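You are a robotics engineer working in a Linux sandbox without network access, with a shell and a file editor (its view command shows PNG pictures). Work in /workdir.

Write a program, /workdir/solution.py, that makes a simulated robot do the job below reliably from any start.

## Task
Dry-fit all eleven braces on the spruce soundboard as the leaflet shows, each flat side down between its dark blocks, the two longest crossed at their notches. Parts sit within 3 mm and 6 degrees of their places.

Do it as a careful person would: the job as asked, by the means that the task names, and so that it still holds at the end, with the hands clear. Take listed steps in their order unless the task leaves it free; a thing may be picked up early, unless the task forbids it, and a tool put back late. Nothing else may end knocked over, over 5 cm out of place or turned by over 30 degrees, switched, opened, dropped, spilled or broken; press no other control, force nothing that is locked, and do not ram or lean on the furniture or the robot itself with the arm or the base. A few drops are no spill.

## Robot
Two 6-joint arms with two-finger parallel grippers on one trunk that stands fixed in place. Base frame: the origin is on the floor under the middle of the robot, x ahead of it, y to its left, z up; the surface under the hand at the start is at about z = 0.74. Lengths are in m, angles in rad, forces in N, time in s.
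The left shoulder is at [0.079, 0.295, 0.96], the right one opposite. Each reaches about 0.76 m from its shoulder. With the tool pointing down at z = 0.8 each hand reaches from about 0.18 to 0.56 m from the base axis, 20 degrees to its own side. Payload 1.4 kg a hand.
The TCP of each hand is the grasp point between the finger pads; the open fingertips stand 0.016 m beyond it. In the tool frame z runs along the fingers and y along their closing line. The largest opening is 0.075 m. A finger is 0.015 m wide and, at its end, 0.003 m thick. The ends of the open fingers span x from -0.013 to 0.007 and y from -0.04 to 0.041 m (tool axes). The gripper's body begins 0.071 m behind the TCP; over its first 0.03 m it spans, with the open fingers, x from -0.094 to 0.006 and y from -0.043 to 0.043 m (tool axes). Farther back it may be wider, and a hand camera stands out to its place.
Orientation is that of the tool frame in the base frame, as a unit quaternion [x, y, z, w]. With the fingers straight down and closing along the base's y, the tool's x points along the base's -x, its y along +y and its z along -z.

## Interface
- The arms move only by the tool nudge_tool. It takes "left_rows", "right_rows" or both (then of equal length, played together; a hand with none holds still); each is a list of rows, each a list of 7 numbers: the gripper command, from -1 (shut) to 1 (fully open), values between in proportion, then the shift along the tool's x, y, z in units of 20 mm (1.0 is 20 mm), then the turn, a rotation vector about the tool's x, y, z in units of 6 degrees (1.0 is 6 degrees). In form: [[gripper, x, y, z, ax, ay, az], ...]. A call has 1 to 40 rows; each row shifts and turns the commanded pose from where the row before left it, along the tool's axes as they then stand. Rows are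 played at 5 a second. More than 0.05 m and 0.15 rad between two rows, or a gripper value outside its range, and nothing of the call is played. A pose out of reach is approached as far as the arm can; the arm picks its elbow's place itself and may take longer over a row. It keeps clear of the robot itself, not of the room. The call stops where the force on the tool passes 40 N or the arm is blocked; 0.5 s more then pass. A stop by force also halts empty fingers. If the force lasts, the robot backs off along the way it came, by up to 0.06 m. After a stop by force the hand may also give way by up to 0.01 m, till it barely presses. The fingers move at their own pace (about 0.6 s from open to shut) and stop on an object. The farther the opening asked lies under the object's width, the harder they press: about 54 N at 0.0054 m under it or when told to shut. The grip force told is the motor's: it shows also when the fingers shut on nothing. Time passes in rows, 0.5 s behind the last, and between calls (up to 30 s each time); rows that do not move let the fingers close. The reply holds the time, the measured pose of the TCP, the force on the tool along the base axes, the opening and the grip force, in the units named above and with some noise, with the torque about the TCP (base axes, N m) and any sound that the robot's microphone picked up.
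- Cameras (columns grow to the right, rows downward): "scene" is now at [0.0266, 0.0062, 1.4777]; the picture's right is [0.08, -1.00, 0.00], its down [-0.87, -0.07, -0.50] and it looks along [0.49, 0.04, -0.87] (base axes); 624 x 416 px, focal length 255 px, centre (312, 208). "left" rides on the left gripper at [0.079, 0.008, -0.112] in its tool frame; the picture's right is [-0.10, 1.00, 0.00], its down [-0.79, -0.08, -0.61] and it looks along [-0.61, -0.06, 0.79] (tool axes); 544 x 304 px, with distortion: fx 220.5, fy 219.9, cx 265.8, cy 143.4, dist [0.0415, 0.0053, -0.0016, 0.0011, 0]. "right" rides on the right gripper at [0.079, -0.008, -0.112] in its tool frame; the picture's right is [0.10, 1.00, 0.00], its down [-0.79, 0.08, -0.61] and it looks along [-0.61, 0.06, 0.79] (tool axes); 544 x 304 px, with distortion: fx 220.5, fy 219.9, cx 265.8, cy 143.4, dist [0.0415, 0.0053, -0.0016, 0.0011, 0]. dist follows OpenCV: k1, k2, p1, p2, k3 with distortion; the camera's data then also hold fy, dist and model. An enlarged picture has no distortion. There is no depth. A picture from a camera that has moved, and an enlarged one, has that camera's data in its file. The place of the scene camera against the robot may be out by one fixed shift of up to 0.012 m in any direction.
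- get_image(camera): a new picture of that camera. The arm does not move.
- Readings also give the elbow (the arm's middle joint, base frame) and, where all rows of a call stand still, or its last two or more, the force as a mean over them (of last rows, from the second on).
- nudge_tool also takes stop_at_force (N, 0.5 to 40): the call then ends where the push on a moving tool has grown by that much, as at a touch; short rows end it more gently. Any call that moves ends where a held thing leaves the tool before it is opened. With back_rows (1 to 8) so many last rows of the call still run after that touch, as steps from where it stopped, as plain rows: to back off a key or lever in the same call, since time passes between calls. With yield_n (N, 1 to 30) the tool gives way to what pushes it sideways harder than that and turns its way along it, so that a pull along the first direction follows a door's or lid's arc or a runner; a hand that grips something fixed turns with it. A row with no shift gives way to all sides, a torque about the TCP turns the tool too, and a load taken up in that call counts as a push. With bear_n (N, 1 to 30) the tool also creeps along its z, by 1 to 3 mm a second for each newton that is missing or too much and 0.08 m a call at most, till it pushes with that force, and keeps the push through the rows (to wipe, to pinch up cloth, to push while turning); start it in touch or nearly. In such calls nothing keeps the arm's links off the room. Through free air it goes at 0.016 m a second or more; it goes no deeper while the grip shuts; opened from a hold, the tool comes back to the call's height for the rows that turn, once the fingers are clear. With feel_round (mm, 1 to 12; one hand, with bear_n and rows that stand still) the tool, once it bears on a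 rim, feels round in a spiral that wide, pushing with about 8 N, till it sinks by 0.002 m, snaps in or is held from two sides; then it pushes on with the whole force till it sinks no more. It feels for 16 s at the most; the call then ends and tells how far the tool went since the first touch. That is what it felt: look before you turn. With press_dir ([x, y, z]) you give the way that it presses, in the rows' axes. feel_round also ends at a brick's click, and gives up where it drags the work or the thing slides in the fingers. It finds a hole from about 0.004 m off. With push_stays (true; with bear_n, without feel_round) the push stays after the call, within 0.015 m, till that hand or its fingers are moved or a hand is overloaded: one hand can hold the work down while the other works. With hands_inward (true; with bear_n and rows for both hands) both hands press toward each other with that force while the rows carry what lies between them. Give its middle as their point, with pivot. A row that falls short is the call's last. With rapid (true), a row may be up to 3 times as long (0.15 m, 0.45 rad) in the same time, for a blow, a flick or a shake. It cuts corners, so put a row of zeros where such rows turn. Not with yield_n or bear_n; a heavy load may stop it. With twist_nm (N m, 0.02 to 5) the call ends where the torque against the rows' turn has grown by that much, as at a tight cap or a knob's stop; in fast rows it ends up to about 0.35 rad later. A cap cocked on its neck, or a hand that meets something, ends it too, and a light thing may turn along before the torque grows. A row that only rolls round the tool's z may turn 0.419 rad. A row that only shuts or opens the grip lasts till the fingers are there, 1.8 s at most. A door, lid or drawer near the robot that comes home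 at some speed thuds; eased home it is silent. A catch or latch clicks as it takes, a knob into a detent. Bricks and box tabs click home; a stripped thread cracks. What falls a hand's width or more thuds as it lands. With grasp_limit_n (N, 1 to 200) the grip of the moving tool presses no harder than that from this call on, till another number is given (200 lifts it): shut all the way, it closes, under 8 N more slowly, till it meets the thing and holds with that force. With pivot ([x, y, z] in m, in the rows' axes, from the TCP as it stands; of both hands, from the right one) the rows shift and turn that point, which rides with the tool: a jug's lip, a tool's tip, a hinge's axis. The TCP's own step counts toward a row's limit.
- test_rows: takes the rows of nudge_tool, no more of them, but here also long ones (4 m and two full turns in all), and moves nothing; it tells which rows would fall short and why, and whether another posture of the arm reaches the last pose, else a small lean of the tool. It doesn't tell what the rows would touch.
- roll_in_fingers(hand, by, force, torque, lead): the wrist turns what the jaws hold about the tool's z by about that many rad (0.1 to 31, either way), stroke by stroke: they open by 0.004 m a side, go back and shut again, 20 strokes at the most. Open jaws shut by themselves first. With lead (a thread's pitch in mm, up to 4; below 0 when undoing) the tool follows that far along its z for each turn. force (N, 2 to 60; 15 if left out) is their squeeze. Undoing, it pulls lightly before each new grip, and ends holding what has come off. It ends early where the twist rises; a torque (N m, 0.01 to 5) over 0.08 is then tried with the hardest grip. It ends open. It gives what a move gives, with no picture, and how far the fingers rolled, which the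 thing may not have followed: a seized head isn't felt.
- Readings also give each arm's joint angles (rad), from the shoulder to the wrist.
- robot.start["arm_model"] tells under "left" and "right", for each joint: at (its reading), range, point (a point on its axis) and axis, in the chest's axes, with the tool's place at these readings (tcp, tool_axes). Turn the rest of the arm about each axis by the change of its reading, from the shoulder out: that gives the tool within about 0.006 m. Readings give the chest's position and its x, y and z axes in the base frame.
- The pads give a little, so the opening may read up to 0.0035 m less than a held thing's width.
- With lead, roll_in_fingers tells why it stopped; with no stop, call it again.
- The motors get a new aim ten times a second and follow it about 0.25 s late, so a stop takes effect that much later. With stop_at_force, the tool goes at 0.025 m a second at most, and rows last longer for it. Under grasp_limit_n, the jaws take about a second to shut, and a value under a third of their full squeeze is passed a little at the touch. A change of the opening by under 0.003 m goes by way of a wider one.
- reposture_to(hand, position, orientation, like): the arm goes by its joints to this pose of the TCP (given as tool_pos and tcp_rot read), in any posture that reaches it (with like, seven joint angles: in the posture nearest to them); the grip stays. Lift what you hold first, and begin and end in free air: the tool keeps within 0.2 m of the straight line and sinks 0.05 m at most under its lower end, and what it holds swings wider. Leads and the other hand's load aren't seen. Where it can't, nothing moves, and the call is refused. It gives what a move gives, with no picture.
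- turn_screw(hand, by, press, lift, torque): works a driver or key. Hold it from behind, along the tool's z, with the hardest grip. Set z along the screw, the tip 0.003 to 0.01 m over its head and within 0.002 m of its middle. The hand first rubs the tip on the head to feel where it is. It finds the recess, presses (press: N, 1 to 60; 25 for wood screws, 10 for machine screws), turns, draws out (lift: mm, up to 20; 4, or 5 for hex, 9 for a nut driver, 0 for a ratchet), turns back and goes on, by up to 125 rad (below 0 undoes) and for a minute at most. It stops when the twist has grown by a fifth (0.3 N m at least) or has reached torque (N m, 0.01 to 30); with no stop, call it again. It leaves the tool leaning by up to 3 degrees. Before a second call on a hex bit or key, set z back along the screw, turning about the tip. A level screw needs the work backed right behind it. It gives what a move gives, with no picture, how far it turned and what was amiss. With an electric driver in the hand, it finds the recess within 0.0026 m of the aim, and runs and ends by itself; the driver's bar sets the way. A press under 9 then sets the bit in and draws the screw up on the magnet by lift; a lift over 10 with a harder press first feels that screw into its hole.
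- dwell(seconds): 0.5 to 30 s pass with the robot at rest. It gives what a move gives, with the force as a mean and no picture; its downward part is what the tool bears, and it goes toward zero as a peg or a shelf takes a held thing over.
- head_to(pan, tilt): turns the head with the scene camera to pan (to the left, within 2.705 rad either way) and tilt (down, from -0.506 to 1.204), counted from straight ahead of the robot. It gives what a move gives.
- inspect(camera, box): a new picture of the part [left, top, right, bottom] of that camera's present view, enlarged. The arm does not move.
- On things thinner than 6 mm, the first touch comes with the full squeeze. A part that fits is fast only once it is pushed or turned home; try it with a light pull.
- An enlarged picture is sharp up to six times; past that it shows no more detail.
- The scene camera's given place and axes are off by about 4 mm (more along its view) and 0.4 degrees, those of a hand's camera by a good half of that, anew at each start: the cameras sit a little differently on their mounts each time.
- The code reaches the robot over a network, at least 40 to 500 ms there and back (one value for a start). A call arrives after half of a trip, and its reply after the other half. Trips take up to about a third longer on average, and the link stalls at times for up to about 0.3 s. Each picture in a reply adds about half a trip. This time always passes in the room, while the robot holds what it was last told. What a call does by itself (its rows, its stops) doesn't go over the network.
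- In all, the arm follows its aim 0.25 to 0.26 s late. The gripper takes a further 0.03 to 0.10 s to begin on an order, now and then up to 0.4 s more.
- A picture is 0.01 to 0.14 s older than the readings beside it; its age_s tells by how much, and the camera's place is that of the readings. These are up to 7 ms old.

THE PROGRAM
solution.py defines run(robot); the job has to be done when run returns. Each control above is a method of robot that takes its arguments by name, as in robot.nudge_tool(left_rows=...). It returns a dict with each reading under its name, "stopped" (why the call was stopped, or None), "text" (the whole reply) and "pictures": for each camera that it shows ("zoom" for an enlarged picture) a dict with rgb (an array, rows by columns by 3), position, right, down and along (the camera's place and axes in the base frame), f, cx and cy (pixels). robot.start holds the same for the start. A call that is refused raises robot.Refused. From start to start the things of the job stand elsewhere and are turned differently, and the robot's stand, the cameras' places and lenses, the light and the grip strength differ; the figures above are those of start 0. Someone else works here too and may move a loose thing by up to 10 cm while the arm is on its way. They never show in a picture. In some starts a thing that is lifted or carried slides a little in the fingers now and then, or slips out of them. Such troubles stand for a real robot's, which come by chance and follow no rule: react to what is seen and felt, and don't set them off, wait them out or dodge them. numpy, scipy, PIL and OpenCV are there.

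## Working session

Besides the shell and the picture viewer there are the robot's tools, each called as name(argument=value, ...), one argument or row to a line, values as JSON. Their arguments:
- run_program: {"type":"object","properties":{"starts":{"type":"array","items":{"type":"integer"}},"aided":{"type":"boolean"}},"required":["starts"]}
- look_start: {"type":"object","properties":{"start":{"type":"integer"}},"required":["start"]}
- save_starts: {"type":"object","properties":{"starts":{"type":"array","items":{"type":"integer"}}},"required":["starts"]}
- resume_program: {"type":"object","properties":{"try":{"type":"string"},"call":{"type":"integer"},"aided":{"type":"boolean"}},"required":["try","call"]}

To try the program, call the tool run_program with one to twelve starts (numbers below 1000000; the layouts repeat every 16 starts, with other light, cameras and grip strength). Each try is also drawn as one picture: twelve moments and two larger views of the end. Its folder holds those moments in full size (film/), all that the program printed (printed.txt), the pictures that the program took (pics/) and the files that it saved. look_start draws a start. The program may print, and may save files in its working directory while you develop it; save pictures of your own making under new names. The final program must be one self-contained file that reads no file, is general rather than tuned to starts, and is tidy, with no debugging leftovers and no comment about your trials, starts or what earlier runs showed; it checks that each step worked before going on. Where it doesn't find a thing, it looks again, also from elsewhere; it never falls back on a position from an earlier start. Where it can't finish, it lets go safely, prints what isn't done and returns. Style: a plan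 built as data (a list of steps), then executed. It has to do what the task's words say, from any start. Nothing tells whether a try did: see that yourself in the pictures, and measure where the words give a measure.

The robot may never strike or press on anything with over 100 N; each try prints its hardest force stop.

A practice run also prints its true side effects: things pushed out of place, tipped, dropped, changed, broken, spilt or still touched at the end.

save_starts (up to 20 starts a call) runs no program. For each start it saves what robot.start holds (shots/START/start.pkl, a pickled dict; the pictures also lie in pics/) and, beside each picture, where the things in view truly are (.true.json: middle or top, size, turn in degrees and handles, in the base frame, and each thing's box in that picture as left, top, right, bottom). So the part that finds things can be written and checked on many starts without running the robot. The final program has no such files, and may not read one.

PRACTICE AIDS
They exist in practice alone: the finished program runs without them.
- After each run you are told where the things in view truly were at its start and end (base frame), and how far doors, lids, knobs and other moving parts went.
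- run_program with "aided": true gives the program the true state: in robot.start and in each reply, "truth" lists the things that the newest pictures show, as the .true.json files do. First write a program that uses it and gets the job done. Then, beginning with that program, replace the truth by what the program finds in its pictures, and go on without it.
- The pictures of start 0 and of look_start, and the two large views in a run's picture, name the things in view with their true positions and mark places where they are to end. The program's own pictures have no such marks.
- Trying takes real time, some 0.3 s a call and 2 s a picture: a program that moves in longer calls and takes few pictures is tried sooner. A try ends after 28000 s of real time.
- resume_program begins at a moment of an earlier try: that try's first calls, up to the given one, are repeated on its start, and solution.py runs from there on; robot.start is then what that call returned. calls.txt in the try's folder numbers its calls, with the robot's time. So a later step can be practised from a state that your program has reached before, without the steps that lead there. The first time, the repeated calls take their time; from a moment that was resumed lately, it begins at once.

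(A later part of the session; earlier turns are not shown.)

```bash
cd /workdir && wc -l src/*.py && cat mk.sh && cat dev/ed.py && cat src/e_arm.py
```

```text
   209 src/a_kin.py
   276 src/b_fit.py
   197 src/c_shapes.py
   385 src/d_survey.py
   387 src/e_arm.py
   308 src/f_plan.py
   475 src/g_work.py
  2237 total
# sh mk.sh [dev files...] : build solution.py
cat src/*.py "$@" > solution.py && python3 -c "import ast;ast.parse(open('solution.py').read())" && wc -l solution.py
def sub(f, a, b, n=1):
    s = open(f).read(); assert a in s, (f, a); open(f, 'w').write(s.replace(a, b) if n == 0 else s.replace(a, b, n))
def span(f, a, b, new):
    s = open(f).read(); i = s.index(a); j = s.index(b, i) if b else len(s); open(f, 'w').write(s[:i] + new + s[j:])
A,B,C,D,E,F,G=['src/%s.py'%n for n in 'a_kin b_fit c_shapes d_survey e_arm f_plan g_work'.split()]


# ---------------------------------------------------------------- the arms

class Setback(Exception):
    """A step did not go as planned; the job goes on from a fresh look at the table."""


class Rethink(Setback):
    """A closer look has overtaken the plan; the job goes on from what that look has shown."""


class Link:
    """The line to the robot, with its latest readings."""

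    def __init__(self, robot):
        self.robot, self.readings, self.first_pictures = robot, dict(robot.start), robot.start["pictures"]

    def call(self, control, **arguments):
        try:
            reply = getattr(self.robot, control)(**arguments)
        except self.robot.Refused as refusal:
            raise Setback(f"{control} was refused: {refusal}") from refusal
        self.readings.update(reply)
        return reply


def camera_pose(picture):
    return pose(orthonormal(np.column_stack([picture["right"], picture["down"], picture["along"]])),
                picture["position"])


class ArmModel:
    """Where a hand truly is for given readings, learnt from its camera's views of the soundboard.

    Its numbers, six to a row: the shoulder's pose error; for each joint its offset, its sag under load,
    its lag behind the command and its play under load; and the camera's pose error on its mount.
    """
    USUAL = np.array([[0, 0, 0, 0, -14, 0], [0, 0, 0, 0, 0, 0], [0, 0.8, 0, 5.2, 9.7, 0],
                      [-4, -0.7, 0, -0.5, -1.4, -0.9], [0, 0, 0, 1.5, 0, 3], [0, 0, 0, 0, 0, 0]]).ravel() * 1e-3
    SPREAD = np.array([[12, 10, 8, 6, 8, 10], [10, 10, 10, 40, 40, 50], [0.1, 0.4, 0.7, 1, 2, 5],
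                       [1.5, 1, 1, 1, 1, 1], [0.1, 0.1, 0.1, 2, 2, 2], [2.5, 2.5, 4, 5, 4, 4]]).ravel() * 1e-3
    SCATTER = np.array([0.4, 0.4, 0.4, 1.5, 1.5, 1.5]) * 1e-3
    PLANNING, WORKING, PASSING = (0.07, 4 * MM), (0.025, MM), (0.02, -15 * MM)  # Least joint room and stretch left.

    def __init__(self, hand, mount):
        self.hand, self.told_mount = hand, mount
        self.shoulder = pose(None, SHOULDER_AT * [1, SIDE[hand], 1])
        self.forget()

    def forget(self):
        self.samples, self.covariance = [], np.diag(self.SPREAD ** 2)
        self.adopt(self.USUAL)

    def adopt(self, numbers):
        self.numbers = numbers
        self.base = self.shoulder @ motion(numbers[:6]) @ inv(self.shoulder)
        self.per_joint = numbers[6:30].reshape(4, 6)
        self.mount = self.told_mount @ motion(numbers[30:])

    def causes(self, q, lead):
        torques = gravity_torques(*arm_frames(self.hand, q))
        return np.array([np.ones(6), torques, np.tanh(lead / 0.004), np.tanh(torques / 0.03)])

    def true_joints(self, q, lead=np.zeros(6)):
        return q + (self.per_joint * self.causes(q, lead)).sum(0)

    def tool(self, q, lead=np.zeros(6)):
        return self.base @ forward(self.hand, self.true_joints(q, lead))

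    def joints_for(self, T):
        """The joint readings at which the tool truly has the pose T."""
        q = wanted = inverse(self.hand, inv(self.base) @ T)[0]
        for _ in range(2):
            q = q + wanted - self.true_joints(q)
        return q

    def strain(self, poses, margins=PLANNING):
        """For true tool poses: 0 where the arm is at ease, more near its limits, infinite beyond them."""
        q, stretch = inverse(self.hand, inv(self.base) @ poses)
        room = joint_room(q - self.per_joint[0])
        strain = np.clip(1 - room / 0.3, 0, 1) ** 2 + np.clip(1 - stretch / 0.025, 0, 1) ** 2
        room = np.min([room, 4 * off_trunk(poses), 1.3 + SIDE[self.hand] * q[..., 0], 2.67 - q[..., 2]], 0)
        return np.where((room > margins[0]) & (stretch > margins[1]), strain, np.inf)

    def camera(self, q, lead):
        """The camera's pose, and how it changes (in its own axes) with each of the model's numbers."""
        T, joints, axes = arm_frames(self.hand, self.true_joints(q, lead))
        C = T @ self.mount

        def twists(points, directions):
            return np.hstack([np.cross(directions, C[:3, 3] - points) @ C[:3, :3], directions @ C[:3, :3]]).T

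        shifts = np.vstack([C[:3, :3].T, np.zeros((3, 3))])
        columns = [shifts, twists(self.shoulder[:3, 3], np.eye(3))]
        columns += [twists(joints, axes) * cause for cause in self.causes(q, lead)] + [np.eye(6)]
        return self.base @ C, np.hstack(columns)

    def doubt(self, q, lead):
        """The spread of the camera's predicted pose."""
        J = self.camera(q, lead)[1]
        return np.sqrt(np.diag(J @ self.covariance @ J.T) + self.SCATTER ** 2)

    def learn(self, q, lead, seen, covariance):
        self.samples.append((q, lead, seen, np.linalg.inv(covariance + np.diag(self.SCATTER ** 2))))
        for _ in range(3):
            H, g = np.diag(self.SPREAD ** -2), (self.USUAL - self.numbers) / self.SPREAD ** 2
            for q, lead, seen, weight in self.samples:
                C, J = self.camera(q, lead)
                miss = offset(C, seen)
                weight = weight / math.sqrt(1 + (miss @ weight @ miss / 30))
                H, g = H + J.T @ weight @ J, g + J.T @ weight @ miss
            self.covariance = np.linalg.inv(H)
            self.adopt(self.numbers + self.covariance @ g)


class Arm:
    """One arm, moved by true poses of its tool."""
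    ROW_UNITS = np.array([0.02] * 3 + [6 * DEG] * 3)
    SHAKE = np.array([0.45, 1.3, -1.3, 1.0, 0.8, 0.8])  # How a tremor that frees the joints is shared among them.
    TREMOR = 0.013
    MOST_URGE = np.array([0.008, 0.028, 0.016, 0.016, 0.012, 0.01])
    STIFFNESS = np.array([80, 80, 80, 10, 10, 10])  # N m per rad.
    WIDEST = 0.075
    CRUISE_Z = 0.80
    SQUEEZE = 25

    def __init__(self, link, hand):
        self.link, self.hand, side = link, hand, SIDE[hand]
        self.model = ArmModel(hand, inv(self.as_read()) @ camera_pose(link.first_pictures[hand]))
        self.command, self.random = self.as_read(), np.random.default_rng(0)
        self.urge = np.zeros(6)  # What is added to the joints' commands against friction and weight.
        self.opening = self.WIDEST
        self.drift = np.eye(4)  # What the latest look adds to the model.
        self.load = self.hold = None  # The brace in the fingers, and its pose in the tool's axes.
        self.parking = pose(tool_turn(-0.3 * side, 0.8, -0.1 * side), (0.18, 0.57 * side, 0.94))

    def sense(self, name):
        return self.link.readings[f"{self.hand}_{name}"]

    def as_read(self):
        return pose(Rotation.from_quat(self.sense("tcp_rot")).as_matrix(), self.sense("tool_pos"))

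    def state(self):
        """The joint readings, and how far the command is ahead of them."""
        q = inverse(self.hand, self.as_read())[0]
        return q, inverse(self.hand, self.command)[0] - q

    @property
    def T(self):
        return self.drift @ self.model.tool(*self.state())

    @property
    def aim(self):
        return self.drift @ self.model.tool(inverse(self.hand, self.command)[0] - self.urge)

    def joints_for(self, T):
        return self.model.joints_for(inv(self.drift) @ T)

    def solids(self):
        hand = [apply(self.T, solid) for solid in HAND_SOLIDS + finger_solids(self.sense("finger_gap"))]
        limbs = limb_solids(self.hand, self.model.true_joints(*self.state()))
        return hand + [apply(self.model.base, solid) for solid in limbs]

    def load_solids(self):
        return [apply(self.T @ self.hold, solid) for solid in self.load.shape.solids] if self.load else []

    def limbs_at(self, T):
        """Points all over the arm, without its hand, when the tool has the pose T."""
        return apply(self.model.base, filled(limb_solids(self.hand, inverse(self.hand, inv(self.model.base) @ T)[0])))

    def bulk(self):
        """Points all over the hand and its load, in the tool's axes."""
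        points = [filled(HAND_SOLIDS), *finger_solids(max(self.opening, 0.015))]
        if self.load is not None:
            points.append(apply(self.hold, np.vstack([self.load.shape.corners, self.load.shape.middles])))
        return np.vstack(points)

    def lifted(self, T):
        """The pose T, raised to where hand and load are clear of the work, even if the load should tilt a little."""
        overhang = np.linalg.norm(apply(self.hold, self.load.shape.ends), axis=1).max() if self.load else 0
        return shifted(T, max(self.CRUISE_Z + 0.2 * overhang - apply(T, self.bulk())[:, 2].min(), 0) * EZ)

    def trust(self, camera):
        """Goes by the pose in which a look has found the hand's camera."""
        self.drift = camera.T @ inv(self.model.tool(*self.state()) @ self.model.mount)

    def anchor(self):
        """In free air: makes the pose that the robot holds as its command the one that is reckoned with here."""
        q = inverse(self.hand, self.command)[0]
        self.link.call("reposture_to", hand=self.hand, position=self.command[:3, 3].tolist(),
                       orientation=Rotation.from_matrix(self.command[:3, :3]).as_quat().tolist(),
                       like=[float(angle) for angle in joints_as_read(self.hand, q)])

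    def play(self, joint_rows, **options):
        """Plays one row for each set of joint angles, or more where the step is too long for one."""
        stops = [self.command] + [forward(self.hand, np.clip(q, JOINT_LOW + 0.01, JOINT_HIGH - 0.01)) for q in joint_rows]
        stops = [T for a, b in zip(stops, stops[1:]) for T in self.line(a, b, 0.036)]
        for first in range(0, len(stops), 40):
            rows, reached = [], self.command
            for T in stops[first:first + 40]:
                row = np.round(offset(reached, T) / self.ROW_UNITS, 2)
                reached = reached @ motion(row * self.ROW_UNITS)
                rows.append([round(2 * self.opening / self.WIDEST - 1, 2), *row.tolist()])
            reply = self.link.call("nudge_tool", **{self.hand + "_rows": rows}, **options)
            if reply["stopped"] or "out of reach" in reply["text"]:
                self.command, self.urge = self.as_read(), np.zeros(6)
                raise Setback(reply["stopped"] or f"a pose was out of the {self.hand} arm's reach")
            self.command = reached

    def set_opening(self, opening):
        self.opening = float(opening)
        self.play([inverse(self.hand, self.command)[0]] * 5, grasp_limit_n=self.SQUEEZE)

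    def relax(self):
        """Stops pressing on whatever the tool touches."""
        self.urge = np.zeros(6)
        self.play([self.state()[0]])

    def grips(self, width):
        """Whether the shut fingers hold something of that width."""
        return max(width - 4 * MM, 1.5 * MM) < self.sense("finger_gap") < width + 1.5 * MM

    def has_lost_load(self):
        return self.load is not None and (self.sense("finger_gap") < 1.5 * MM or self.opening > 0)

    def line(self, start, goal, pace):
        """Poses along the straight way, pace (m) apart."""
        change = offset(start, goal)
        count = int(max(np.linalg.norm(change[:3]) / pace, np.linalg.norm(change[3:]) / (4 * pace))) + 1
        return [between(start, goal, (i + 1) / count) for i in range(count)]

    def follow(self, poses, tremor=0.0):
        """Goes through poses. A tremor (rad) keeps the joints from sticking, so that they follow closely."""
        swings = tremor * (-1.0) ** np.arange(len(poses))
        self.play([self.joints_for(T) + self.urge + swing * self.SHAKE for T, swing in zip(poses, swings)])

    def glide(self, goal, pace=0.015):
        self.follow(self.line(self.aim, goal, pace))

    def creep(self, goal, pace=MM, force=0.0, point=FINGERTIP):
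        """Goes straight and slowly, under a slight tremor. A point (in the tool's axes) may bear down with a force."""
        poses, (T, joints, axes) = self.line(self.aim, goal, pace), arm_frames(self.hand, self.joints_for(goal))
        self.urge = force * np.cross(apply(T, point) - joints, axes)[:, 2] / self.STIFFNESS
        self.follow(poses + [goal] * 7, self.TREMOR * np.r_[np.ones(len(poses) + 3), 0.75, 0.5, 0.25, 0])

    def settle(self, goal):
        """Comes to rest on a pose in free air, under a tremor that dies away."""
        poses, self.urge = self.line(self.aim, goal, 0.01), np.zeros(6)
        self.follow(poses + [goal] * 16, np.r_[np.zeros(len(poses)), np.linspace(0.028, 0.006, 15), 0])

    def home_in(self, goal, within=0.8 * MM):
        """In free air: works off what the joints' friction has left of the way to a pose."""
        points = np.vstack([FINGERTIP] + ([apply(self.hold, self.load.shape.ends)] if self.load else []))
        for _ in range(8):
            miss = np.abs((apply(self.T, points) - apply(goal, points)) * [1, 1, 0.65]).max()
            if miss < within:
                return
            lag = self.joints_for(goal) - self.joints_for(self.T)
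            self.urge = np.clip(self.urge + 0.8 * lag, -self.MOST_URGE, self.MOST_URGE)
            self.follow([goal] * 4, np.array([0.006, 0.005, 0.003, 0]))
            within *= 1.08
        if miss > 3 * MM:
            raise Setback(f"something holds up the {self.hand} hand")

    def swing(self, start, goal, detour):
        """Poses of a level swing about the shoulder from start to goal, with a detour of the joints on the way."""
        q0, q1 = (inverse(self.hand, T)[0] for T in (start, goal))
        tilts = [pose(rot(-(q[0] + q[5]) * EZ) @ T[:3, :3]) for q, T in ((q0, start), (q1, goal))]
        bulk, poses = self.bulk(), []
        lows = [apply(T, bulk)[:, 2].min() for T in (start, goal)]
        for part in np.linspace(0, 1, int((np.abs(q1 - q0) + 3 * np.abs(detour)) @ [10, 8, 8, 3, 3, 6]) + 2):
            q, out = q0 + part * (q1 - q0), min(1.0, 2 * math.sin(math.pi * part))
            R = rot((q[0] + q[5]) * EZ) @ between(*tilts, part)[:3, :3]
            T = pose(R, apply(forward(self.hand, q), WRIST_IN_TOOL) - R @ WRIST_IN_TOOL)
            T = forward(self.hand, inverse(self.hand, T)[0] + out * detour)
            short = np.interp(part, (0, 1), lows) - apply(T, bulk)[:, 2].min()
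            poses.append(shifted(T, (max(short, 0) if detour.any() else short) * EZ))
        return [start] + poses[1:-1] + [goal]

    def travel(self, goal, ground, other=None):
        """Goes up, across and down to a pose, clear of what stands on the table and of the other arm, if given."""
        start, end, bulk = self.lifted(self.aim), self.lifted(goal), self.bulk()
        neighbour = other and cKDTree(np.vstack([apply(other.T, other.bulk()), other.limbs_at(other.T)]))

        def is_clear(poses):
            points = apply_each(poses, bulk)
            clear = self.model.strain(poses, ArmModel.PASSING) < np.inf
            clear &= (points[..., 2] > ground.at(points) + 0.01).all(1)
            if neighbour:
                clear &= neighbour.query(points, distance_upper_bound=0.02)[0].min(1) > 0.015
            return clear[1:-1].all()

        for size in np.linspace(0, 1, 400):
            across = self.swing(start, end, self.random.normal(size=6) * math.sqrt(size) * (0, 0.5, 0.5, 0.4, 0.3, 0.6))
            if is_clear(np.array(across)):
                stops, self.urge = [self.aim] + across + [goal], np.zeros(6)
                paces = [0.01] + [0.02 if self.load else 0.03] * (len(across) - 1) + [0.012]
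                self.follow([T for a, b, pace in zip(stops, stops[1:], paces) for T in self.line(a, b, pace)])
                return
        raise Setback(f"no clear way for the {self.hand} arm")

    def rise(self):
        """Goes straight up, slowly at first, till hand and load are clear."""
        start, self.urge = self.aim, np.zeros(6)
        top = self.lifted(start)
        if top[2, 3] > start[2, 3] + 0.02:
            self.follow(self.line(start, shifted(start, 0.022 * EZ), 2 * MM), self.TREMOR)
        self.glide(top, 8 * MM)

    def park(self, ground):
        """Goes out of the other arm's way and of the scene camera's view, to where its camera sees the soundboard."""
        if np.linalg.norm(offset(self.T, self.lifted(self.parking))) > 0.1:
            self.opening = 0.0 if self.load else 0.03
            self.travel(self.lifted(self.parking), ground)
            self.anchor()
            self.drift = np.eye(4)


# ---------------------------------------------------------------- the cameras

class Eyes:
    """Takes pictures and marks in them what the robot itself hides."""
    TABLE = box((0.17, -0.76, TABLE_Z), (0.9, 0.76, TABLE_Z))

    def __init__(self, link, arms, bench):
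        self.link, self.arms, self.bench = link, arms, bench
        self.wide = None

    def turn_head(self, pan, tilt):
        self.link.call("head_to", pan=pan, tilt=tilt)
        self.wide = self.link.call("get_image", camera="scene")["pictures"]["scene"]

    def enlarged(self, camera, corners):
        return self.link.call("inspect", camera=camera, box=np.ravel(corners).tolist())["pictures"]["zoom"]

    def stitched(self, points, f):
        """A scene picture with the focal length f that covers the points, put together from enlarged parts."""
        X = apply(inv(camera_pose(self.wide)), points)
        centre, size = np.array([self.wide["cx"], self.wide["cy"]]), np.array(self.wide["rgb"].shape[1::-1])
        zoom, overlap = f / self.wide["f"], 8
        pixels, whole = np.clip(self.wide["f"] * X[:, :2] / X[:, 2:] + centre, 0, size) * zoom, np.floor(size * zoom)
        low, high = pixels.min(0), pixels.max(0)
        counts = np.maximum(np.ceil((high - low) / size - 0.2), 1).astype(int)
        span = np.minimum(counts * (size - overlap) + overlap, whole).astype(int)
        origin = np.round(np.clip((low + high - span) / 2, 0, whole - span))
        rgb, centre = np.zeros((span[1], span[0], 3), np.uint8), centre * zoom - origin
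        for x in np.round(np.linspace(0, span[0] - size[0], counts[0])):
            for y in np.round(np.linspace(0, span[1] - size[1], counts[1])):
                corner = origin + [x, y]
                part = self.enlarged("scene", np.array([corner, corner + size]) / zoom)
                scale = f / part["f"]
                shift = centre - 0.5 - scale * (np.array([part["cx"], part["cy"]]) - 0.5)
                cv2.warpAffine(part["rgb"], np.column_stack([scale * np.eye(2), shift]), tuple(span.tolist()), rgb,
                               cv2.INTER_LINEAR, cv2.BORDER_TRANSPARENT)
        return dict(part, rgb=rgb, f=f, cx=centre[0], cy=centre[1])

    def scene(self, points=TABLE, f=1200.0):
        picture = self.stitched(points, f)
        told = Body(camera_pose(picture))
        if self.bench.scene_error is None:
            view = View(picture, Body(np.eye(4), [4 * MM, 4 * MM, 8 * MM, 0.007, 0.007, 0.007], told))
        else:
            view = View(picture, Body(self.bench.scene_error, parent=told))
        view.hidden = view.paint([solid for arm in self.arms.values() for solid in arm.solids()], 3)
        return view

    def hand(self, arm, points=None):
        """A view from an arm's own camera, once it is at rest: the whole, or enlarged round the points."""
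        plain = self.link.first_pictures[arm.hand]
        span = size = np.array(plain["rgb"].shape[1::-1], float)
        low = np.zeros(2)
        if points is not None:
            X = apply(inv(arm.T @ arm.model.mount), points)
            lens = np.array([[plain["f"], 0, plain["cx"]], [0, plain["f"], plain["cy"]], [0, 0, 1]], float)
            pixels = cv2.projectPoints(X, np.zeros(3), np.zeros(3), lens, np.array(plain["dist"], float))[0][:, 0]
            span = size * np.clip(1.1 * (np.ptp(pixels, axis=0) / size).max(), 1 / 5.5, 1)
            low = np.clip((pixels.min(0) + pixels.max(0) - span) / 2, 0, size - span)
        for _ in range(4):
            before = arm.as_read()
            picture = self.enlarged(arm.hand, [low, low + span])
            if np.linalg.norm(offset(before, arm.as_read()) * [1, 1, 1, 0.1, 0.1, 0.1]) < MM:
                break
        view = View(picture, Body(arm.T @ arm.model.mount, 2 * arm.model.doubt(*arm.state())))
        own = [apply(arm.T, solid) for solid in finger_solids(arm.sense("finger_gap")) + [PALM]]
        view.hidden = view.paint(own, 3 if points is None else 7 * view.f / plain["f"]) | view.paint(self.arms[OTHER[arm.hand]].solids(), 3)
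        return view
```

```bash
cd /workdir && sed -n 1,330p src/g_work.py
```

```text
# ---------------------------------------------------------------- doing the work

def viewpoints(arm, bench, random, count):
    """Tool poses over the soundboard whose views together tell most about an arm's errors."""
    blocks, bulk, ground = apply(bench.soundboard, BLOCKS.middles), arm.bulk(), bench.relief().widened(0.02)
    poses = []
    for _ in range(4000):
        at = apply(bench.soundboard, random.uniform((-0.2, -0.25, 0), (0.15, 0.25, 0)))
        out = at - arm.model.shoulder[:3, 3]
        heading, pitch, roll = random.uniform((-1.8, -0.3, -0.3), (1.8, 0.7, 0.3))
        T = pose(tool_turn(math.atan2(out[1], out[0]) + heading, pitch, roll), at)
        T = shifted(T, (random.uniform(0.815, 0.86) - apply(T, bulk)[:, 2].min()) * EZ)
        X, points = apply(inv(T @ arm.model.mount), blocks), apply(T, bulk)
        seen = (np.abs(X[:, :2]) < X[:, 2:] * (1.1, 0.6)).all(1) & (X[:, 2] < 0.35)
        if seen.sum() >= 24 and arm.model.strain(T) < 0.2 and (points[:, 2] > ground.at(points) + 0.03).all():
            poses.append(T)
            if len(poses) == 200:
                break
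    lessons = [arm.model.camera(inverse(arm.hand, T)[0], np.zeros(6))[1] / ArmModel.SCATTER[:, None] for T in poses]
    covariance, chosen = arm.model.covariance, []
    for _ in range(min(count, len(poses))):
        best = np.argmax([np.linalg.slogdet(np.eye(6) + J @ covariance @ J.T)[1] for J in lessons])
        J = lessons.pop(best)
        chosen.append(poses.pop(best))
        covariance = np.linalg.inv(np.linalg.inv(covariance) + J.T @ J)
    return sorted(chosen, key=lambda T: inverse(arm.hand, T)[0][5])


def side_view(arm, bench, brace, here, random):
    """A tool pose, near the pose here, from which the hand's camera sees a brace's flank."""
    points, bulk = apply(brace.T, brace.shape.middles[::3]), arm.bulk()
    changes = random.normal(size=(1500, 6)) * (0.08, 0.08, 0, 0.25, 0.25, 0.7)
    poses = np.tile(here, (len(changes), 1, 1))
    poses[:, :3, :3] = Rotation.from_rotvec(changes[:, 3:]).as_matrix() @ here[:3, :3]
    poses[:, :3, 3] += changes[:, :3]
    poses[:, 2, 3] += arm.CRUISE_Z - apply_each(poses, bulk)[..., 2].min(1)
    cameras = poses @ arm.model.mount
    X = apply_each(np.linalg.inv(cameras), points)
    right, down = np.abs(X[..., 0]) / X[..., 2], X[..., 1] / X[..., 2]
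    seen = (X[..., 2] > 0) & (right < 1.1) & (down > -0.56) & (down < np.clip(right - 0.6, -0.22, 0.5))
    eye = apply(inv(brace.shape.footing(brace.T)[0]), cameras[:, :3, 3])
    flank = np.minimum(np.abs(unit(eye[:, 1:])[:, 0]), 0.75)
    worth = (seen * (seen[:, :1] + 1) * (seen[:, -1:] + 1) / np.maximum(X[..., 2], 0.15)).mean(1) * flank
    around = apply_each(poses, bulk)
    costs = arm.model.strain(poses) + np.linalg.norm(changes * (3, 3, 0, 0.5, 0.5, 0.3), axis=1) - 0.15 * worth
    costs[(around[..., 2] < bench.ground.widened(0.02).at(around) + 0.02).any(1)] = np.inf
    return poses[costs.argmin()] if costs.min() < np.inf else here


def lookout(arms, bench, place, random):
    """An arm, and a tool pose from which its camera looks down on a place; None if there is none."""
    angles = random.uniform((-math.pi, -0.5, -0.3), (math.pi, 0.5, 0.3), (400, 3))
    poses, found = np.array([pose(R) for R in itertools.starmap(tool_turn, angles)]), []
    for arm in arms:
        cameras, placed = poses @ arm.model.mount, poses.copy()
        placed[:, :3, 3] = place - apply_each(cameras, np.array([[0, -0.11, 0.27]]))[:, 0]
        around = apply_each(placed, arm.bulk())
        clear = (around[..., 2] > np.maximum(bench.ground.widened(0.02).at(around) + 0.02, arm.CRUISE_Z)).all(1)
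        found += [(arm, T) for T in placed[clear & (arm.model.strain(placed) < 0.5)]]
    return found[random.integers(len(found))] if found else None


class Inspector:
    """Finds out from pictures where the hands are, and how a brace lies or is held."""
    SLIDES = np.array([0, 6, -6, 13, -13, 21, -21, 31, -31]) * DEG

    def __init__(self, eyes, arms, bench):
        self.eyes, self.arms, self.bench = eyes, arms, bench

    def align(self, view, reaches):
        """Lays a view on the blocks that it shows. False if they are not where they were."""
        loads = view.paint([solid for arm in self.arms.values() for solid in arm.load_solids()], 5)
        blocks = self.bench.blocks_in(view, hidden=view.hidden | loads)
        fit([blocks], reaches)
        if blocks.share() < 0.5:
            view.camera.undo_fit()
        return blocks.share() >= 0.5 or len(blocks.miss) < 40

    def view_from(self, arm):
        """A view from a hand. The blocks in it, if any, tell where the hand is."""
        view = self.eyes.hand(arm)
        view.aligned = self.align(view, [6, 3, 2, 2])
        return view

    def view_from_head(self, shape, T):
        """A close view from the scene camera, trusted the less the farther it is from the blocks."""
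        view = self.eyes.scene(apply(T, shape.corners), 1500.0)
        astray = MM + 0.003 * np.linalg.norm(T[:3, 3] - self.bench.soundboard[:3, 3])
        view.camera = Body(view.T, on_table(astray, 0.001))
        view.aligned = self.align(view, [5, 3, 2])
        return view

    def view_across(self, watcher, shape, T):
        """A close view from the side, by the camera of the hand that waits."""
        blocks = apply(self.bench.soundboard, BLOCKS.middles)
        nearest = blocks[np.argsort(np.linalg.norm(blocks - T[:3, 3], axis=1))[:24]]
        view = self.eyes.hand(watcher, np.vstack([apply(T, shape.corners), nearest]))
        view.aligned = self.align(view, [12, 8, 5, 3, 2])
        if view.aligned:
            watcher.trust(view.camera)
        return view

    def locate(self, arm, brace, views):
        """Finds how exactly a brace lies, from a view from the head and from views from the hand, the last one new."""
        shape, relief = brace.shape, self.bench.relief(brace)
        footing, lies = shape.footing(brace.T)
        ray, trials = views[0].T[:3, 3] - footing[:3, 3], []
        seats = [seat for slot in LEAFLET_ORDER if slot.shape is shape for seat in slot.seats(self.bench.soundboard)]
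        for rise, quarter in itertools.product((0, 8 * MM), (lies + np.arange(4)) % 4):
            body = resting_body(shape, shifted(footing, ray * rise / ray[2]) @ shape.rolled(quarter), 5 * MM, 3 * MM)
            sightings = [Sighting(view.taken_by(view.camera.as_fitted()), shape, body, relief) for view in views]
            fit(sightings, [8, 5, 3, 2, 2])
            credit = 0.02 * (quarter == 0) + 0.06 * any(sits(shape, body.T, seat) for seat in seats)
            trials.append((likeness(sightings) + credit, sightings))
        sightings = max(trials, key=lambda trial: trial[0])[1]
        fit(sightings, [2])
        if likeness(sightings[1:]) < 0.45 or sightings[-1].belied():
            brace.T, brace.last_place = None, footing[:3, 3]
            raise Setback(f"the {shape.name} does not lie where it was")
        arm.trust(sightings[-1].view.camera)
        brace.T = sightings[0].body.T

    def look_in_hand(self, arm):
        """Finds how the brace sits in the fingers, and where the hand is. False if the pictures do not tell."""
        shape, T = arm.load.shape, arm.T @ arm.hold
        views = [self.view_from(arm), self.view_from_head(shape, T), self.view_across(self.arms[OTHER[arm.hand]], shape, T)]
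        if arm.has_lost_load():
            raise Setback(f"the {shape.name} slipped out of the fingers")
        if sum(not view.aligned for view in views) > 1:
            raise Setback("the soundboard is not where it was")
        pads = pose((arm.hold @ inv(shape.rolled(gripped_quarter(arm.hold))))[:3, :3], PAD_POINT)

        def trial(slide, spread, reaches):
            copies = [view.taken_by(view.camera.as_fitted()) for view in views if view.aligned or view is views[0]]
            grip = Body(inv(arm.model.mount) @ pads @ pose(rot(slide * EY)), spread, copies[0].camera)
            body = Body(inv(pads) @ arm.hold, parent=grip)
            sightings = [Sighting(view, shape, body, self.bench.relief()) for view in copies]
            fit(sightings, reaches)
            return sightings

        best = trial(0, [3 * MM, 1.5 * MM, 1.5 * MM, 0.02, 0.02, 0.006], [7, 4, 3, 2, 2])
        hits = np.concatenate([sighting.hits() for sighting in best[1:]] + [np.zeros(20)])
        if hits.mean() < 0.65:
            slid = [trial(slide, [8 * MM, 1.5 * MM, 4 * MM, 0.02, 0.08, 0.006], [14, 9, 6, 4, 3, 2]) for slide in self.SLIDES]
            best = max([best] + slid, key=lambda sightings: likeness(sightings) + 0.04 * (sightings is best))
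        fit(best, [2])
        if any(sighting.belied() for sighting in best):
            return False
        arm.trust(best[0].view.camera)
        arm.hold = inv(arm.T) @ best[0].body.T
        return True


class Workshop:
    """The robot at the bench. The actions that steps name are its methods."""
    TRIES = 12
    # A brace that has landed on its blocks is drawn to and fro over them till it drops in: mm along and across it.
    GROPING = np.array([(0, 0), (0, -5), (5, 0), (-5, 0), (0, 5), (0, -9), (9, 0), (-9, 0), (0, 9)]) * MM
    BEARING, GROPING_PACE = 3.0, 0.4 * MM

    def __init__(self, robot):
        link = Link(robot)
        self.arms = {hand: Arm(link, hand) for hand in HANDS}
        self.bench = Bench()
        self.eyes = Eyes(link, self.arms, self.bench)
        self.inspector = Inspector(self.eyes, self.arms, self.bench)
        self.random = np.random.default_rng(0)
        self.spruce = {hand: [] for hand in HANDS}  # Its colour in each hand's camera.
        self.setbacks = 0

    # ------------------------------------------------------------ executing a plan

    def perform(self, steps):
        for step in steps:
            getattr(self, step.action)(*step.details)

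    def accomplish(self, step):
        """Performs a step till it has worked. False if it never does."""
        setback = None
        for self.setbacks in range(self.TRIES):
            try:
                if setback:
                    self.recover(setback)
                self.perform([step])
                return True
            except Setback as error:
                setback = error
                print(f"setback: {setback}")
        return False

    def recover(self, setback):
        """Gets the hands clear and empty, and the knowledge of the table up to date."""
        for arm in self.arms.values():
            if arm.has_lost_load():
                arm.load.held, arm.load.last_place, arm.load = False, (arm.T @ arm.hold)[:3, 3], None
            arm.rise()
            arm.anchor()
        if not isinstance(setback, Rethink):
            self.survey()
        for arm in self.arms.values():
            if arm.load is not None:
                self.perform(self.steps_to_unload(arm))
                self.survey()

    def travel(self, arm, goal):
        """Takes one arm to a pose, after the other has made way."""
        self.arms[OTHER[arm.hand]].park(self.bench.ground)
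        arm.travel(goal, self.bench.ground)

    # ------------------------------------------------------------ looking

    def get_ready(self):
        self.eyes.turn_head(0.0, 1.0)
        for arm in self.arms.values():
            arm.anchor()
        self.survey()

    def survey(self):
        """Takes the arms aside and finds the soundboard and the braces anew."""
        self.stand_clear()
        if self.eyes.wide is None or not self.bench.update(self.eyes.scene()):
            self.eyes.turn_head(*self.random.uniform((-0.15, 0.9), (0.15, 1.1)))
            raise Setback("the soundboard is not to be seen")

    def stand_clear(self):
        for arm in sorted(self.arms.values(), key=lambda arm: arm.load is not None):
            arm.park(self.bench.ground)

    def calibrate(self, arm):
        """Learns an arm's errors from its camera's views of the blocks."""
        soundboard = self.bench.soundboard
        arm.model.forget()
        for T in viewpoints(arm, self.bench, self.random, 12):
            self.travel(arm, shifted(T, 0.02 * (len(arm.model.samples) < 3) * EZ))
            view = self.eyes.hand(arm)
            view.camera = Body(view.T, [0.03] * 3 + [0.15] * 3)
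            blocks = self.bench.blocks_in(view)
            hunt([blocks], view.camera, 1.3 * arm.model.doubt(*arm.state()) + MM)
            fit([blocks], [5, 3, 2, 2])
            if blocks.share() > 0.7:
                arm.model.learn(*arm.state(), view.T, view.camera.covariance)
                self.spruce[arm.hand] += self.bench.spruce_colours(view)
        self.survey()
        if np.linalg.norm(offset(soundboard, self.bench.soundboard) * [1, 1, 1, 0, 0, 0.2]) > MM:
            raise Rethink("the soundboard was moved while it served as the measure")
        if len(arm.model.samples) < 8:
            raise Rethink(f"the {arm.hand} camera did not find the soundboard often enough")

    def search(self, brace):
        """Looks for a missing brace with the hands' cameras: round where it last was, then all over the table."""
        places = [(x, y, TRAY_Z) for y in np.linspace(-0.56, 0.56, 6) for x in (0.3, 0.5, 0.7)]
        if brace.last_place is not None:
            near = brace.last_place[:2] + self.random.normal(size=(6, 2)) * np.linspace(0, 0.08, 6)[:, None]
            places = [(x, y, TRAY_Z) for x, y in near] + places
        for arm in self.arms.values():
            arm.opening = arm.WIDEST
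        for arm, T in filter(None, (lookout(self.arms.values(), self.bench, place, self.random) for place in places)):
            self.travel(arm, T)
            self.bench.find_braces(self.inspector.view_from(arm), self.spruce[arm.hand])
            if brace.T is not None:
                return
        raise Setback(f"the {brace.shape.name} is nowhere to be seen")

    def approach(self, arm, brace, T):
        """Goes to above the tool pose T, looking at a brace on the way. Returns T as it follows that brace."""
        views, seemed = [self.inspector.view_from_head(brace.shape, brace.T)], brace.T
        arm.opening = arm.WIDEST
        for station in (side_view(arm, self.bench, brace, arm.lifted(T), self.random), arm.lifted(T)):
            self.travel(arm, station)
            views.append(self.inspector.view_from(arm))
        was_loose = brace in self.bench.loose()
        self.inspector.locate(arm, brace, views)
        if was_loose and brace not in self.bench.loose() or np.linalg.norm(offset(seemed, brace.T)[3:]) > 25 * DEG:
            raise Rethink(f"the {brace.shape.name} lies otherwise than it seemed")
        return brace.T @ inv(seemed) @ T

    # ------------------------------------------------------------ handling

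    def pick_up(self, brace, pick):
        arm = pick.arm
        goal, room = self.approach(arm, brace, brace.T @ pick.grip), Room(self.bench.relief(brace))
        if not room.admits(arm, goal, pick.width + 3 * MM):
            raise Rethink(f"the chosen grip on the {brace.shape.name} does not fit")
        arm.opening = room.opening(goal, pick.width)
        hover = shifted(goal, (brace.shape.height + 4 * MM) * EZ)
        arm.settle(shifted(hover, 6 * MM * EZ))
        arm.home_in(hover, 1.5 * MM)
        arm.creep(shifted(goal, MM * EZ), 2 * MM)
        arm.home_in(goal, MM)
        self.close_on(brace, pick, goal)
        arm.rise()

    def close_on(self, brace, pick, goal):
        arm = pick.arm
        hold = squared(brace.shape, inv(arm.T) @ goal @ pick.hold)
        arm.set_opening(0)
        if not arm.grips(pick.width):
            arm.set_opening(max(pick.width, arm.sense("finger_gap")) + 8 * MM)
            raise Setback(f"the fingers did not get hold of the {brace.shape.name}")
        arm.load, arm.hold, brace.T, brace.held = brace, hold, None, True

    def let_go(self, arm, T):
        """Opens the fingers a little round a brace that rests at T, and draws them up and away."""
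        brace, width = arm.load, arm.load.shape.across(gripped_quarter(arm.hold))[0]
        arm.relax()
        arm.set_opening(Room(self.bench.relief()).opening(shifted(arm.T, 2 * MM * EZ), width))
        arm.load, brace.T, brace.held = None, T, False
        arm.rise()

    def put_down(self, arm, T):
        self.travel(arm, arm.lifted(T @ inv(arm.hold)))
        planned = carrying(arm.load.shape, T, arm.hold)
        self.inspector.look_in_hand(arm)
        goal = carrying(arm.load.shape, T, arm.hold)
        if not Room(self.bench.relief()).admits(arm, goal, arm.sense("finger_gap")):
            goal = planned
        arm.settle(shifted(goal, 0.025 * EZ))
        arm.creep(shifted(goal, 6 * MM * EZ), 2 * MM)
        arm.home_in(shifted(goal, 5 * MM * EZ), 1.5 * MM)
        arm.creep(shifted(goal, -2 * MM * EZ))
        self.let_go(arm, T)

    def insert(self, arm, seat):
        """Lowers the held brace between its blocks, lets go once it is down, and checks that it sits."""
        brace = arm.load
        self.travel(arm, arm.lifted(carrying(brace.shape, seat, arm.hold)))
        for _ in range(3):
            if self.lower(arm, seat):
```

```bash
cd /workdir && sed -n 330,760p src/g_work.py
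```

```text
            if self.lower(arm, seat):
                break
            arm.rise()
        else:
            raise Setback(f"the {brace.shape.name} does not go down between its blocks")
        self.let_go(arm, seat)
        arm.set_opening(arm.WIDEST)
        above = self.inspector.view_from(arm)
        self.travel(arm, side_view(arm, self.bench, brace, arm.aim, self.random))
        self.inspector.locate(arm, brace, [self.inspector.view_from_head(brace.shape, seat), above, self.inspector.view_from(arm)])
        if not sits(brace.shape, brace.T, seat):
            raise Setback(f"the {brace.shape.name} does not sit between its blocks")
        brace.T = seat

    def lower(self, arm, seat):
        """One try to bring the held brace down into its seat. True if it is down.

        The short cross brace first straddles the long one beside its notch, which guides it lengthwise.
        """
        shape, room = arm.load.shape, Room(self.bench.relief())
        aside, landing = (3.5 * MM, 4 * MM) if shape is SHORT_CROSS else (0, 0)

        def tool_at(*place):
            return carrying(shape, seat @ pose(None, place), arm.hold)

        def look():
            if not (self.inspector.look_in_hand(arm) and room.admits(arm, tool_at(0, 0, 0), shape.width)):
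                raise Rethink(f"the {shape.name} needs a new grip")

        def height():
            return (apply(arm.T, point) - apply(tool_at(0, 0, 0), point))[2]

        look()
        arm.settle(tool_at(0, aside, 25 * MM))
        look()
        arm.creep(tool_at(0, aside, landing), 1.5 * MM)
        point = apply(arm.hold, bearing_point(shape))
        for along, across in [(0, aside)] * bool(aside) + list(self.GROPING):
            arm.creep(tool_at(along, across, max(height() - MM, 0)), self.GROPING_PACE, self.BEARING, point)
            if height() < 1.3 * MM:
                break
        arm.creep(tool_at(0, 0, 0), MM, self.BEARING, point)
        self.inspector.look_in_hand(arm)
        return apply(inv(seat) @ arm.T @ arm.hold, shape.ends)[:, 2].mean() < 2 * MM

    def hand_over(self, giver, T, pick):
        brace, taker = giver.load, pick.arm
        self.travel(giver, T @ inv(giver.hold))
        planned = giver.hold
        if not self.inspector.look_in_hand(giver) or np.linalg.norm(offset(planned, giver.hold) * [1, 1, 1, 0.05, 0.05, 0.05]) > 5 * MM:
            raise Rethink(f"the {brace.shape.name} needs a new grip")
        goal = giver.T @ giver.hold @ pick.grip
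        taker.opening = pick.width + 0.024
        taker.travel(goal @ STAND_OFF, self.bench.ground, giver)
        taker.drift = np.eye(4)
        try:
            taker.settle(between(goal, goal @ STAND_OFF, 0.6))
            taker.creep(goal, 2.5 * MM)
            taker.home_in(goal, MM)
            self.close_on(brace, pick, goal)
            giver.set_opening(giver.sense("finger_gap") + 0.02)
            giver.load = None
        finally:
            leaving = giver if giver.load is None else taker
            leaving.load, leaving.opening = None, max(leaving.opening, 0.025)
            leaving.glide(leaving.aim @ STAND_OFF, 8 * MM)
        giver.travel(giver.parking, self.bench.ground, taker)

    def nudge(self, brace, arm, start, end):
        """Slides a brace along the table with the shut fingers, which go from start to end."""
        shift = (end - start)[:3, 3]
        start = pose(start[:3, :3], self.approach(arm, brace, start)[:3, 3])
        arm.opening = 0.0
        arm.settle(shifted(start, 0.025 * EZ))
        arm.creep(shifted(start, 10 * MM * EZ), 2 * MM)
        arm.home_in(shifted(start, 9 * MM * EZ), 1.2 * MM)
        arm.creep(start)
        arm.creep(shifted(start, shift), 2 * MM)
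        arm.rise()

    # ------------------------------------------------------------ the job

    def fit_brace(self, slot):
        """Seats a brace in this slot, after any brace before it that has come out again."""
        for _ in range(8):
            due = [s for s in LEAFLET_ORDER[:LEAFLET_ORDER.index(slot) + 1] if not self.bench.seated_in(s)]
            if not due:
                return
            steps = self.steps_toward(due[0])
            self.perform(steps)
            if steps[-1].action != "search":
                self.survey()
        raise Setback(f"the {slot.shape.name} gets no nearer to its place")

    def planner(self, brace, slot):
        return Planner(self.arms, self.bench, brace, slot, self.random, 0.4 * self.setbacks)

    def steps_toward(self, slot):
        options = []
        for brace in self.bench.loose():
            if brace.shape is slot.shape:
                obstacle = self.bench.first_to_clear(brace, slot)
                option = (self.planner(obstacle, None) if obstacle else self.planner(brace, slot)).from_table()
                options.append(option and Option(option.cost + Planner.DETOUR_COST * bool(obstacle), option.steps))
        if any(options):
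            return cheapest(options).steps
        for brace in self.bench.missing():
            if brace.shape is slot.shape:
                return [Step("search", (brace,))]
        raise Setback(f"the hands cannot get at the {slot.shape.name}")

    def steps_to_unload(self, arm):
        """Steps that put the held brace on a free spot. If it has turned far in the fingers, the table turns it back."""
        shape = arm.load.shape
        slot = next((s for s in LEAFLET_ORDER if s.shape is shape and not self.bench.seated_in(s)), None)
        planner, usual = self.planner(arm.load, slot), grips(shape, gripped_quarter(arm.hold))[0]
        nearest = min(usual, key=lambda G: np.linalg.norm(offset(G, inv(arm.hold)) * [20, 20, 20, 1, 1, 1]))
        for arm.hold in (arm.hold, inv(nearest)):
            option = planner.onto_spot(arm, arm.hold)
            if option:
                return option.steps
        raise Setback(f"there is no free spot for the {shape.name}")

    def let_go_here(self):
        """The last resort for a brace that is still held: lowers it where it is, and opens the fingers."""
        for arm in self.arms.values():
            if arm.load is not None:
                arm.travel(arm.lifted(pose(tool_turn(0), (0.35, 0.25 * SIDE[arm.hand], TABLE_Z))), self.bench.ground)
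                points = apply(arm.T, arm.bulk())
                arm.creep(shifted(arm.T, (self.bench.relief().at(points) - points[:, 2]).max() * EZ), 2 * MM)
                self.let_go(arm, arm.T @ arm.hold)

    def undone(self):
        return [slot.shape.name for slot in LEAFLET_ORDER if not self.bench.seated_in(slot)]


def run(robot):
    workshop = Workshop(robot)
    plan = [Step("get_ready", ())]
    plan += [Step("calibrate", (arm,)) for arm in workshop.arms.values()]
    plan += [Step("fit_brace", (slot,)) for slot in LEAFLET_ORDER]
    if not all(workshop.accomplish(step) for step in plan):
        for step in (Step("let_go_here", ()), Step("stand_clear", ())):
            workshop.accomplish(step)
    undone = workshop.undone()
    print("Not fitted: " + ", ".join(undone) if undone else "All eleven braces sit between their blocks.")
```

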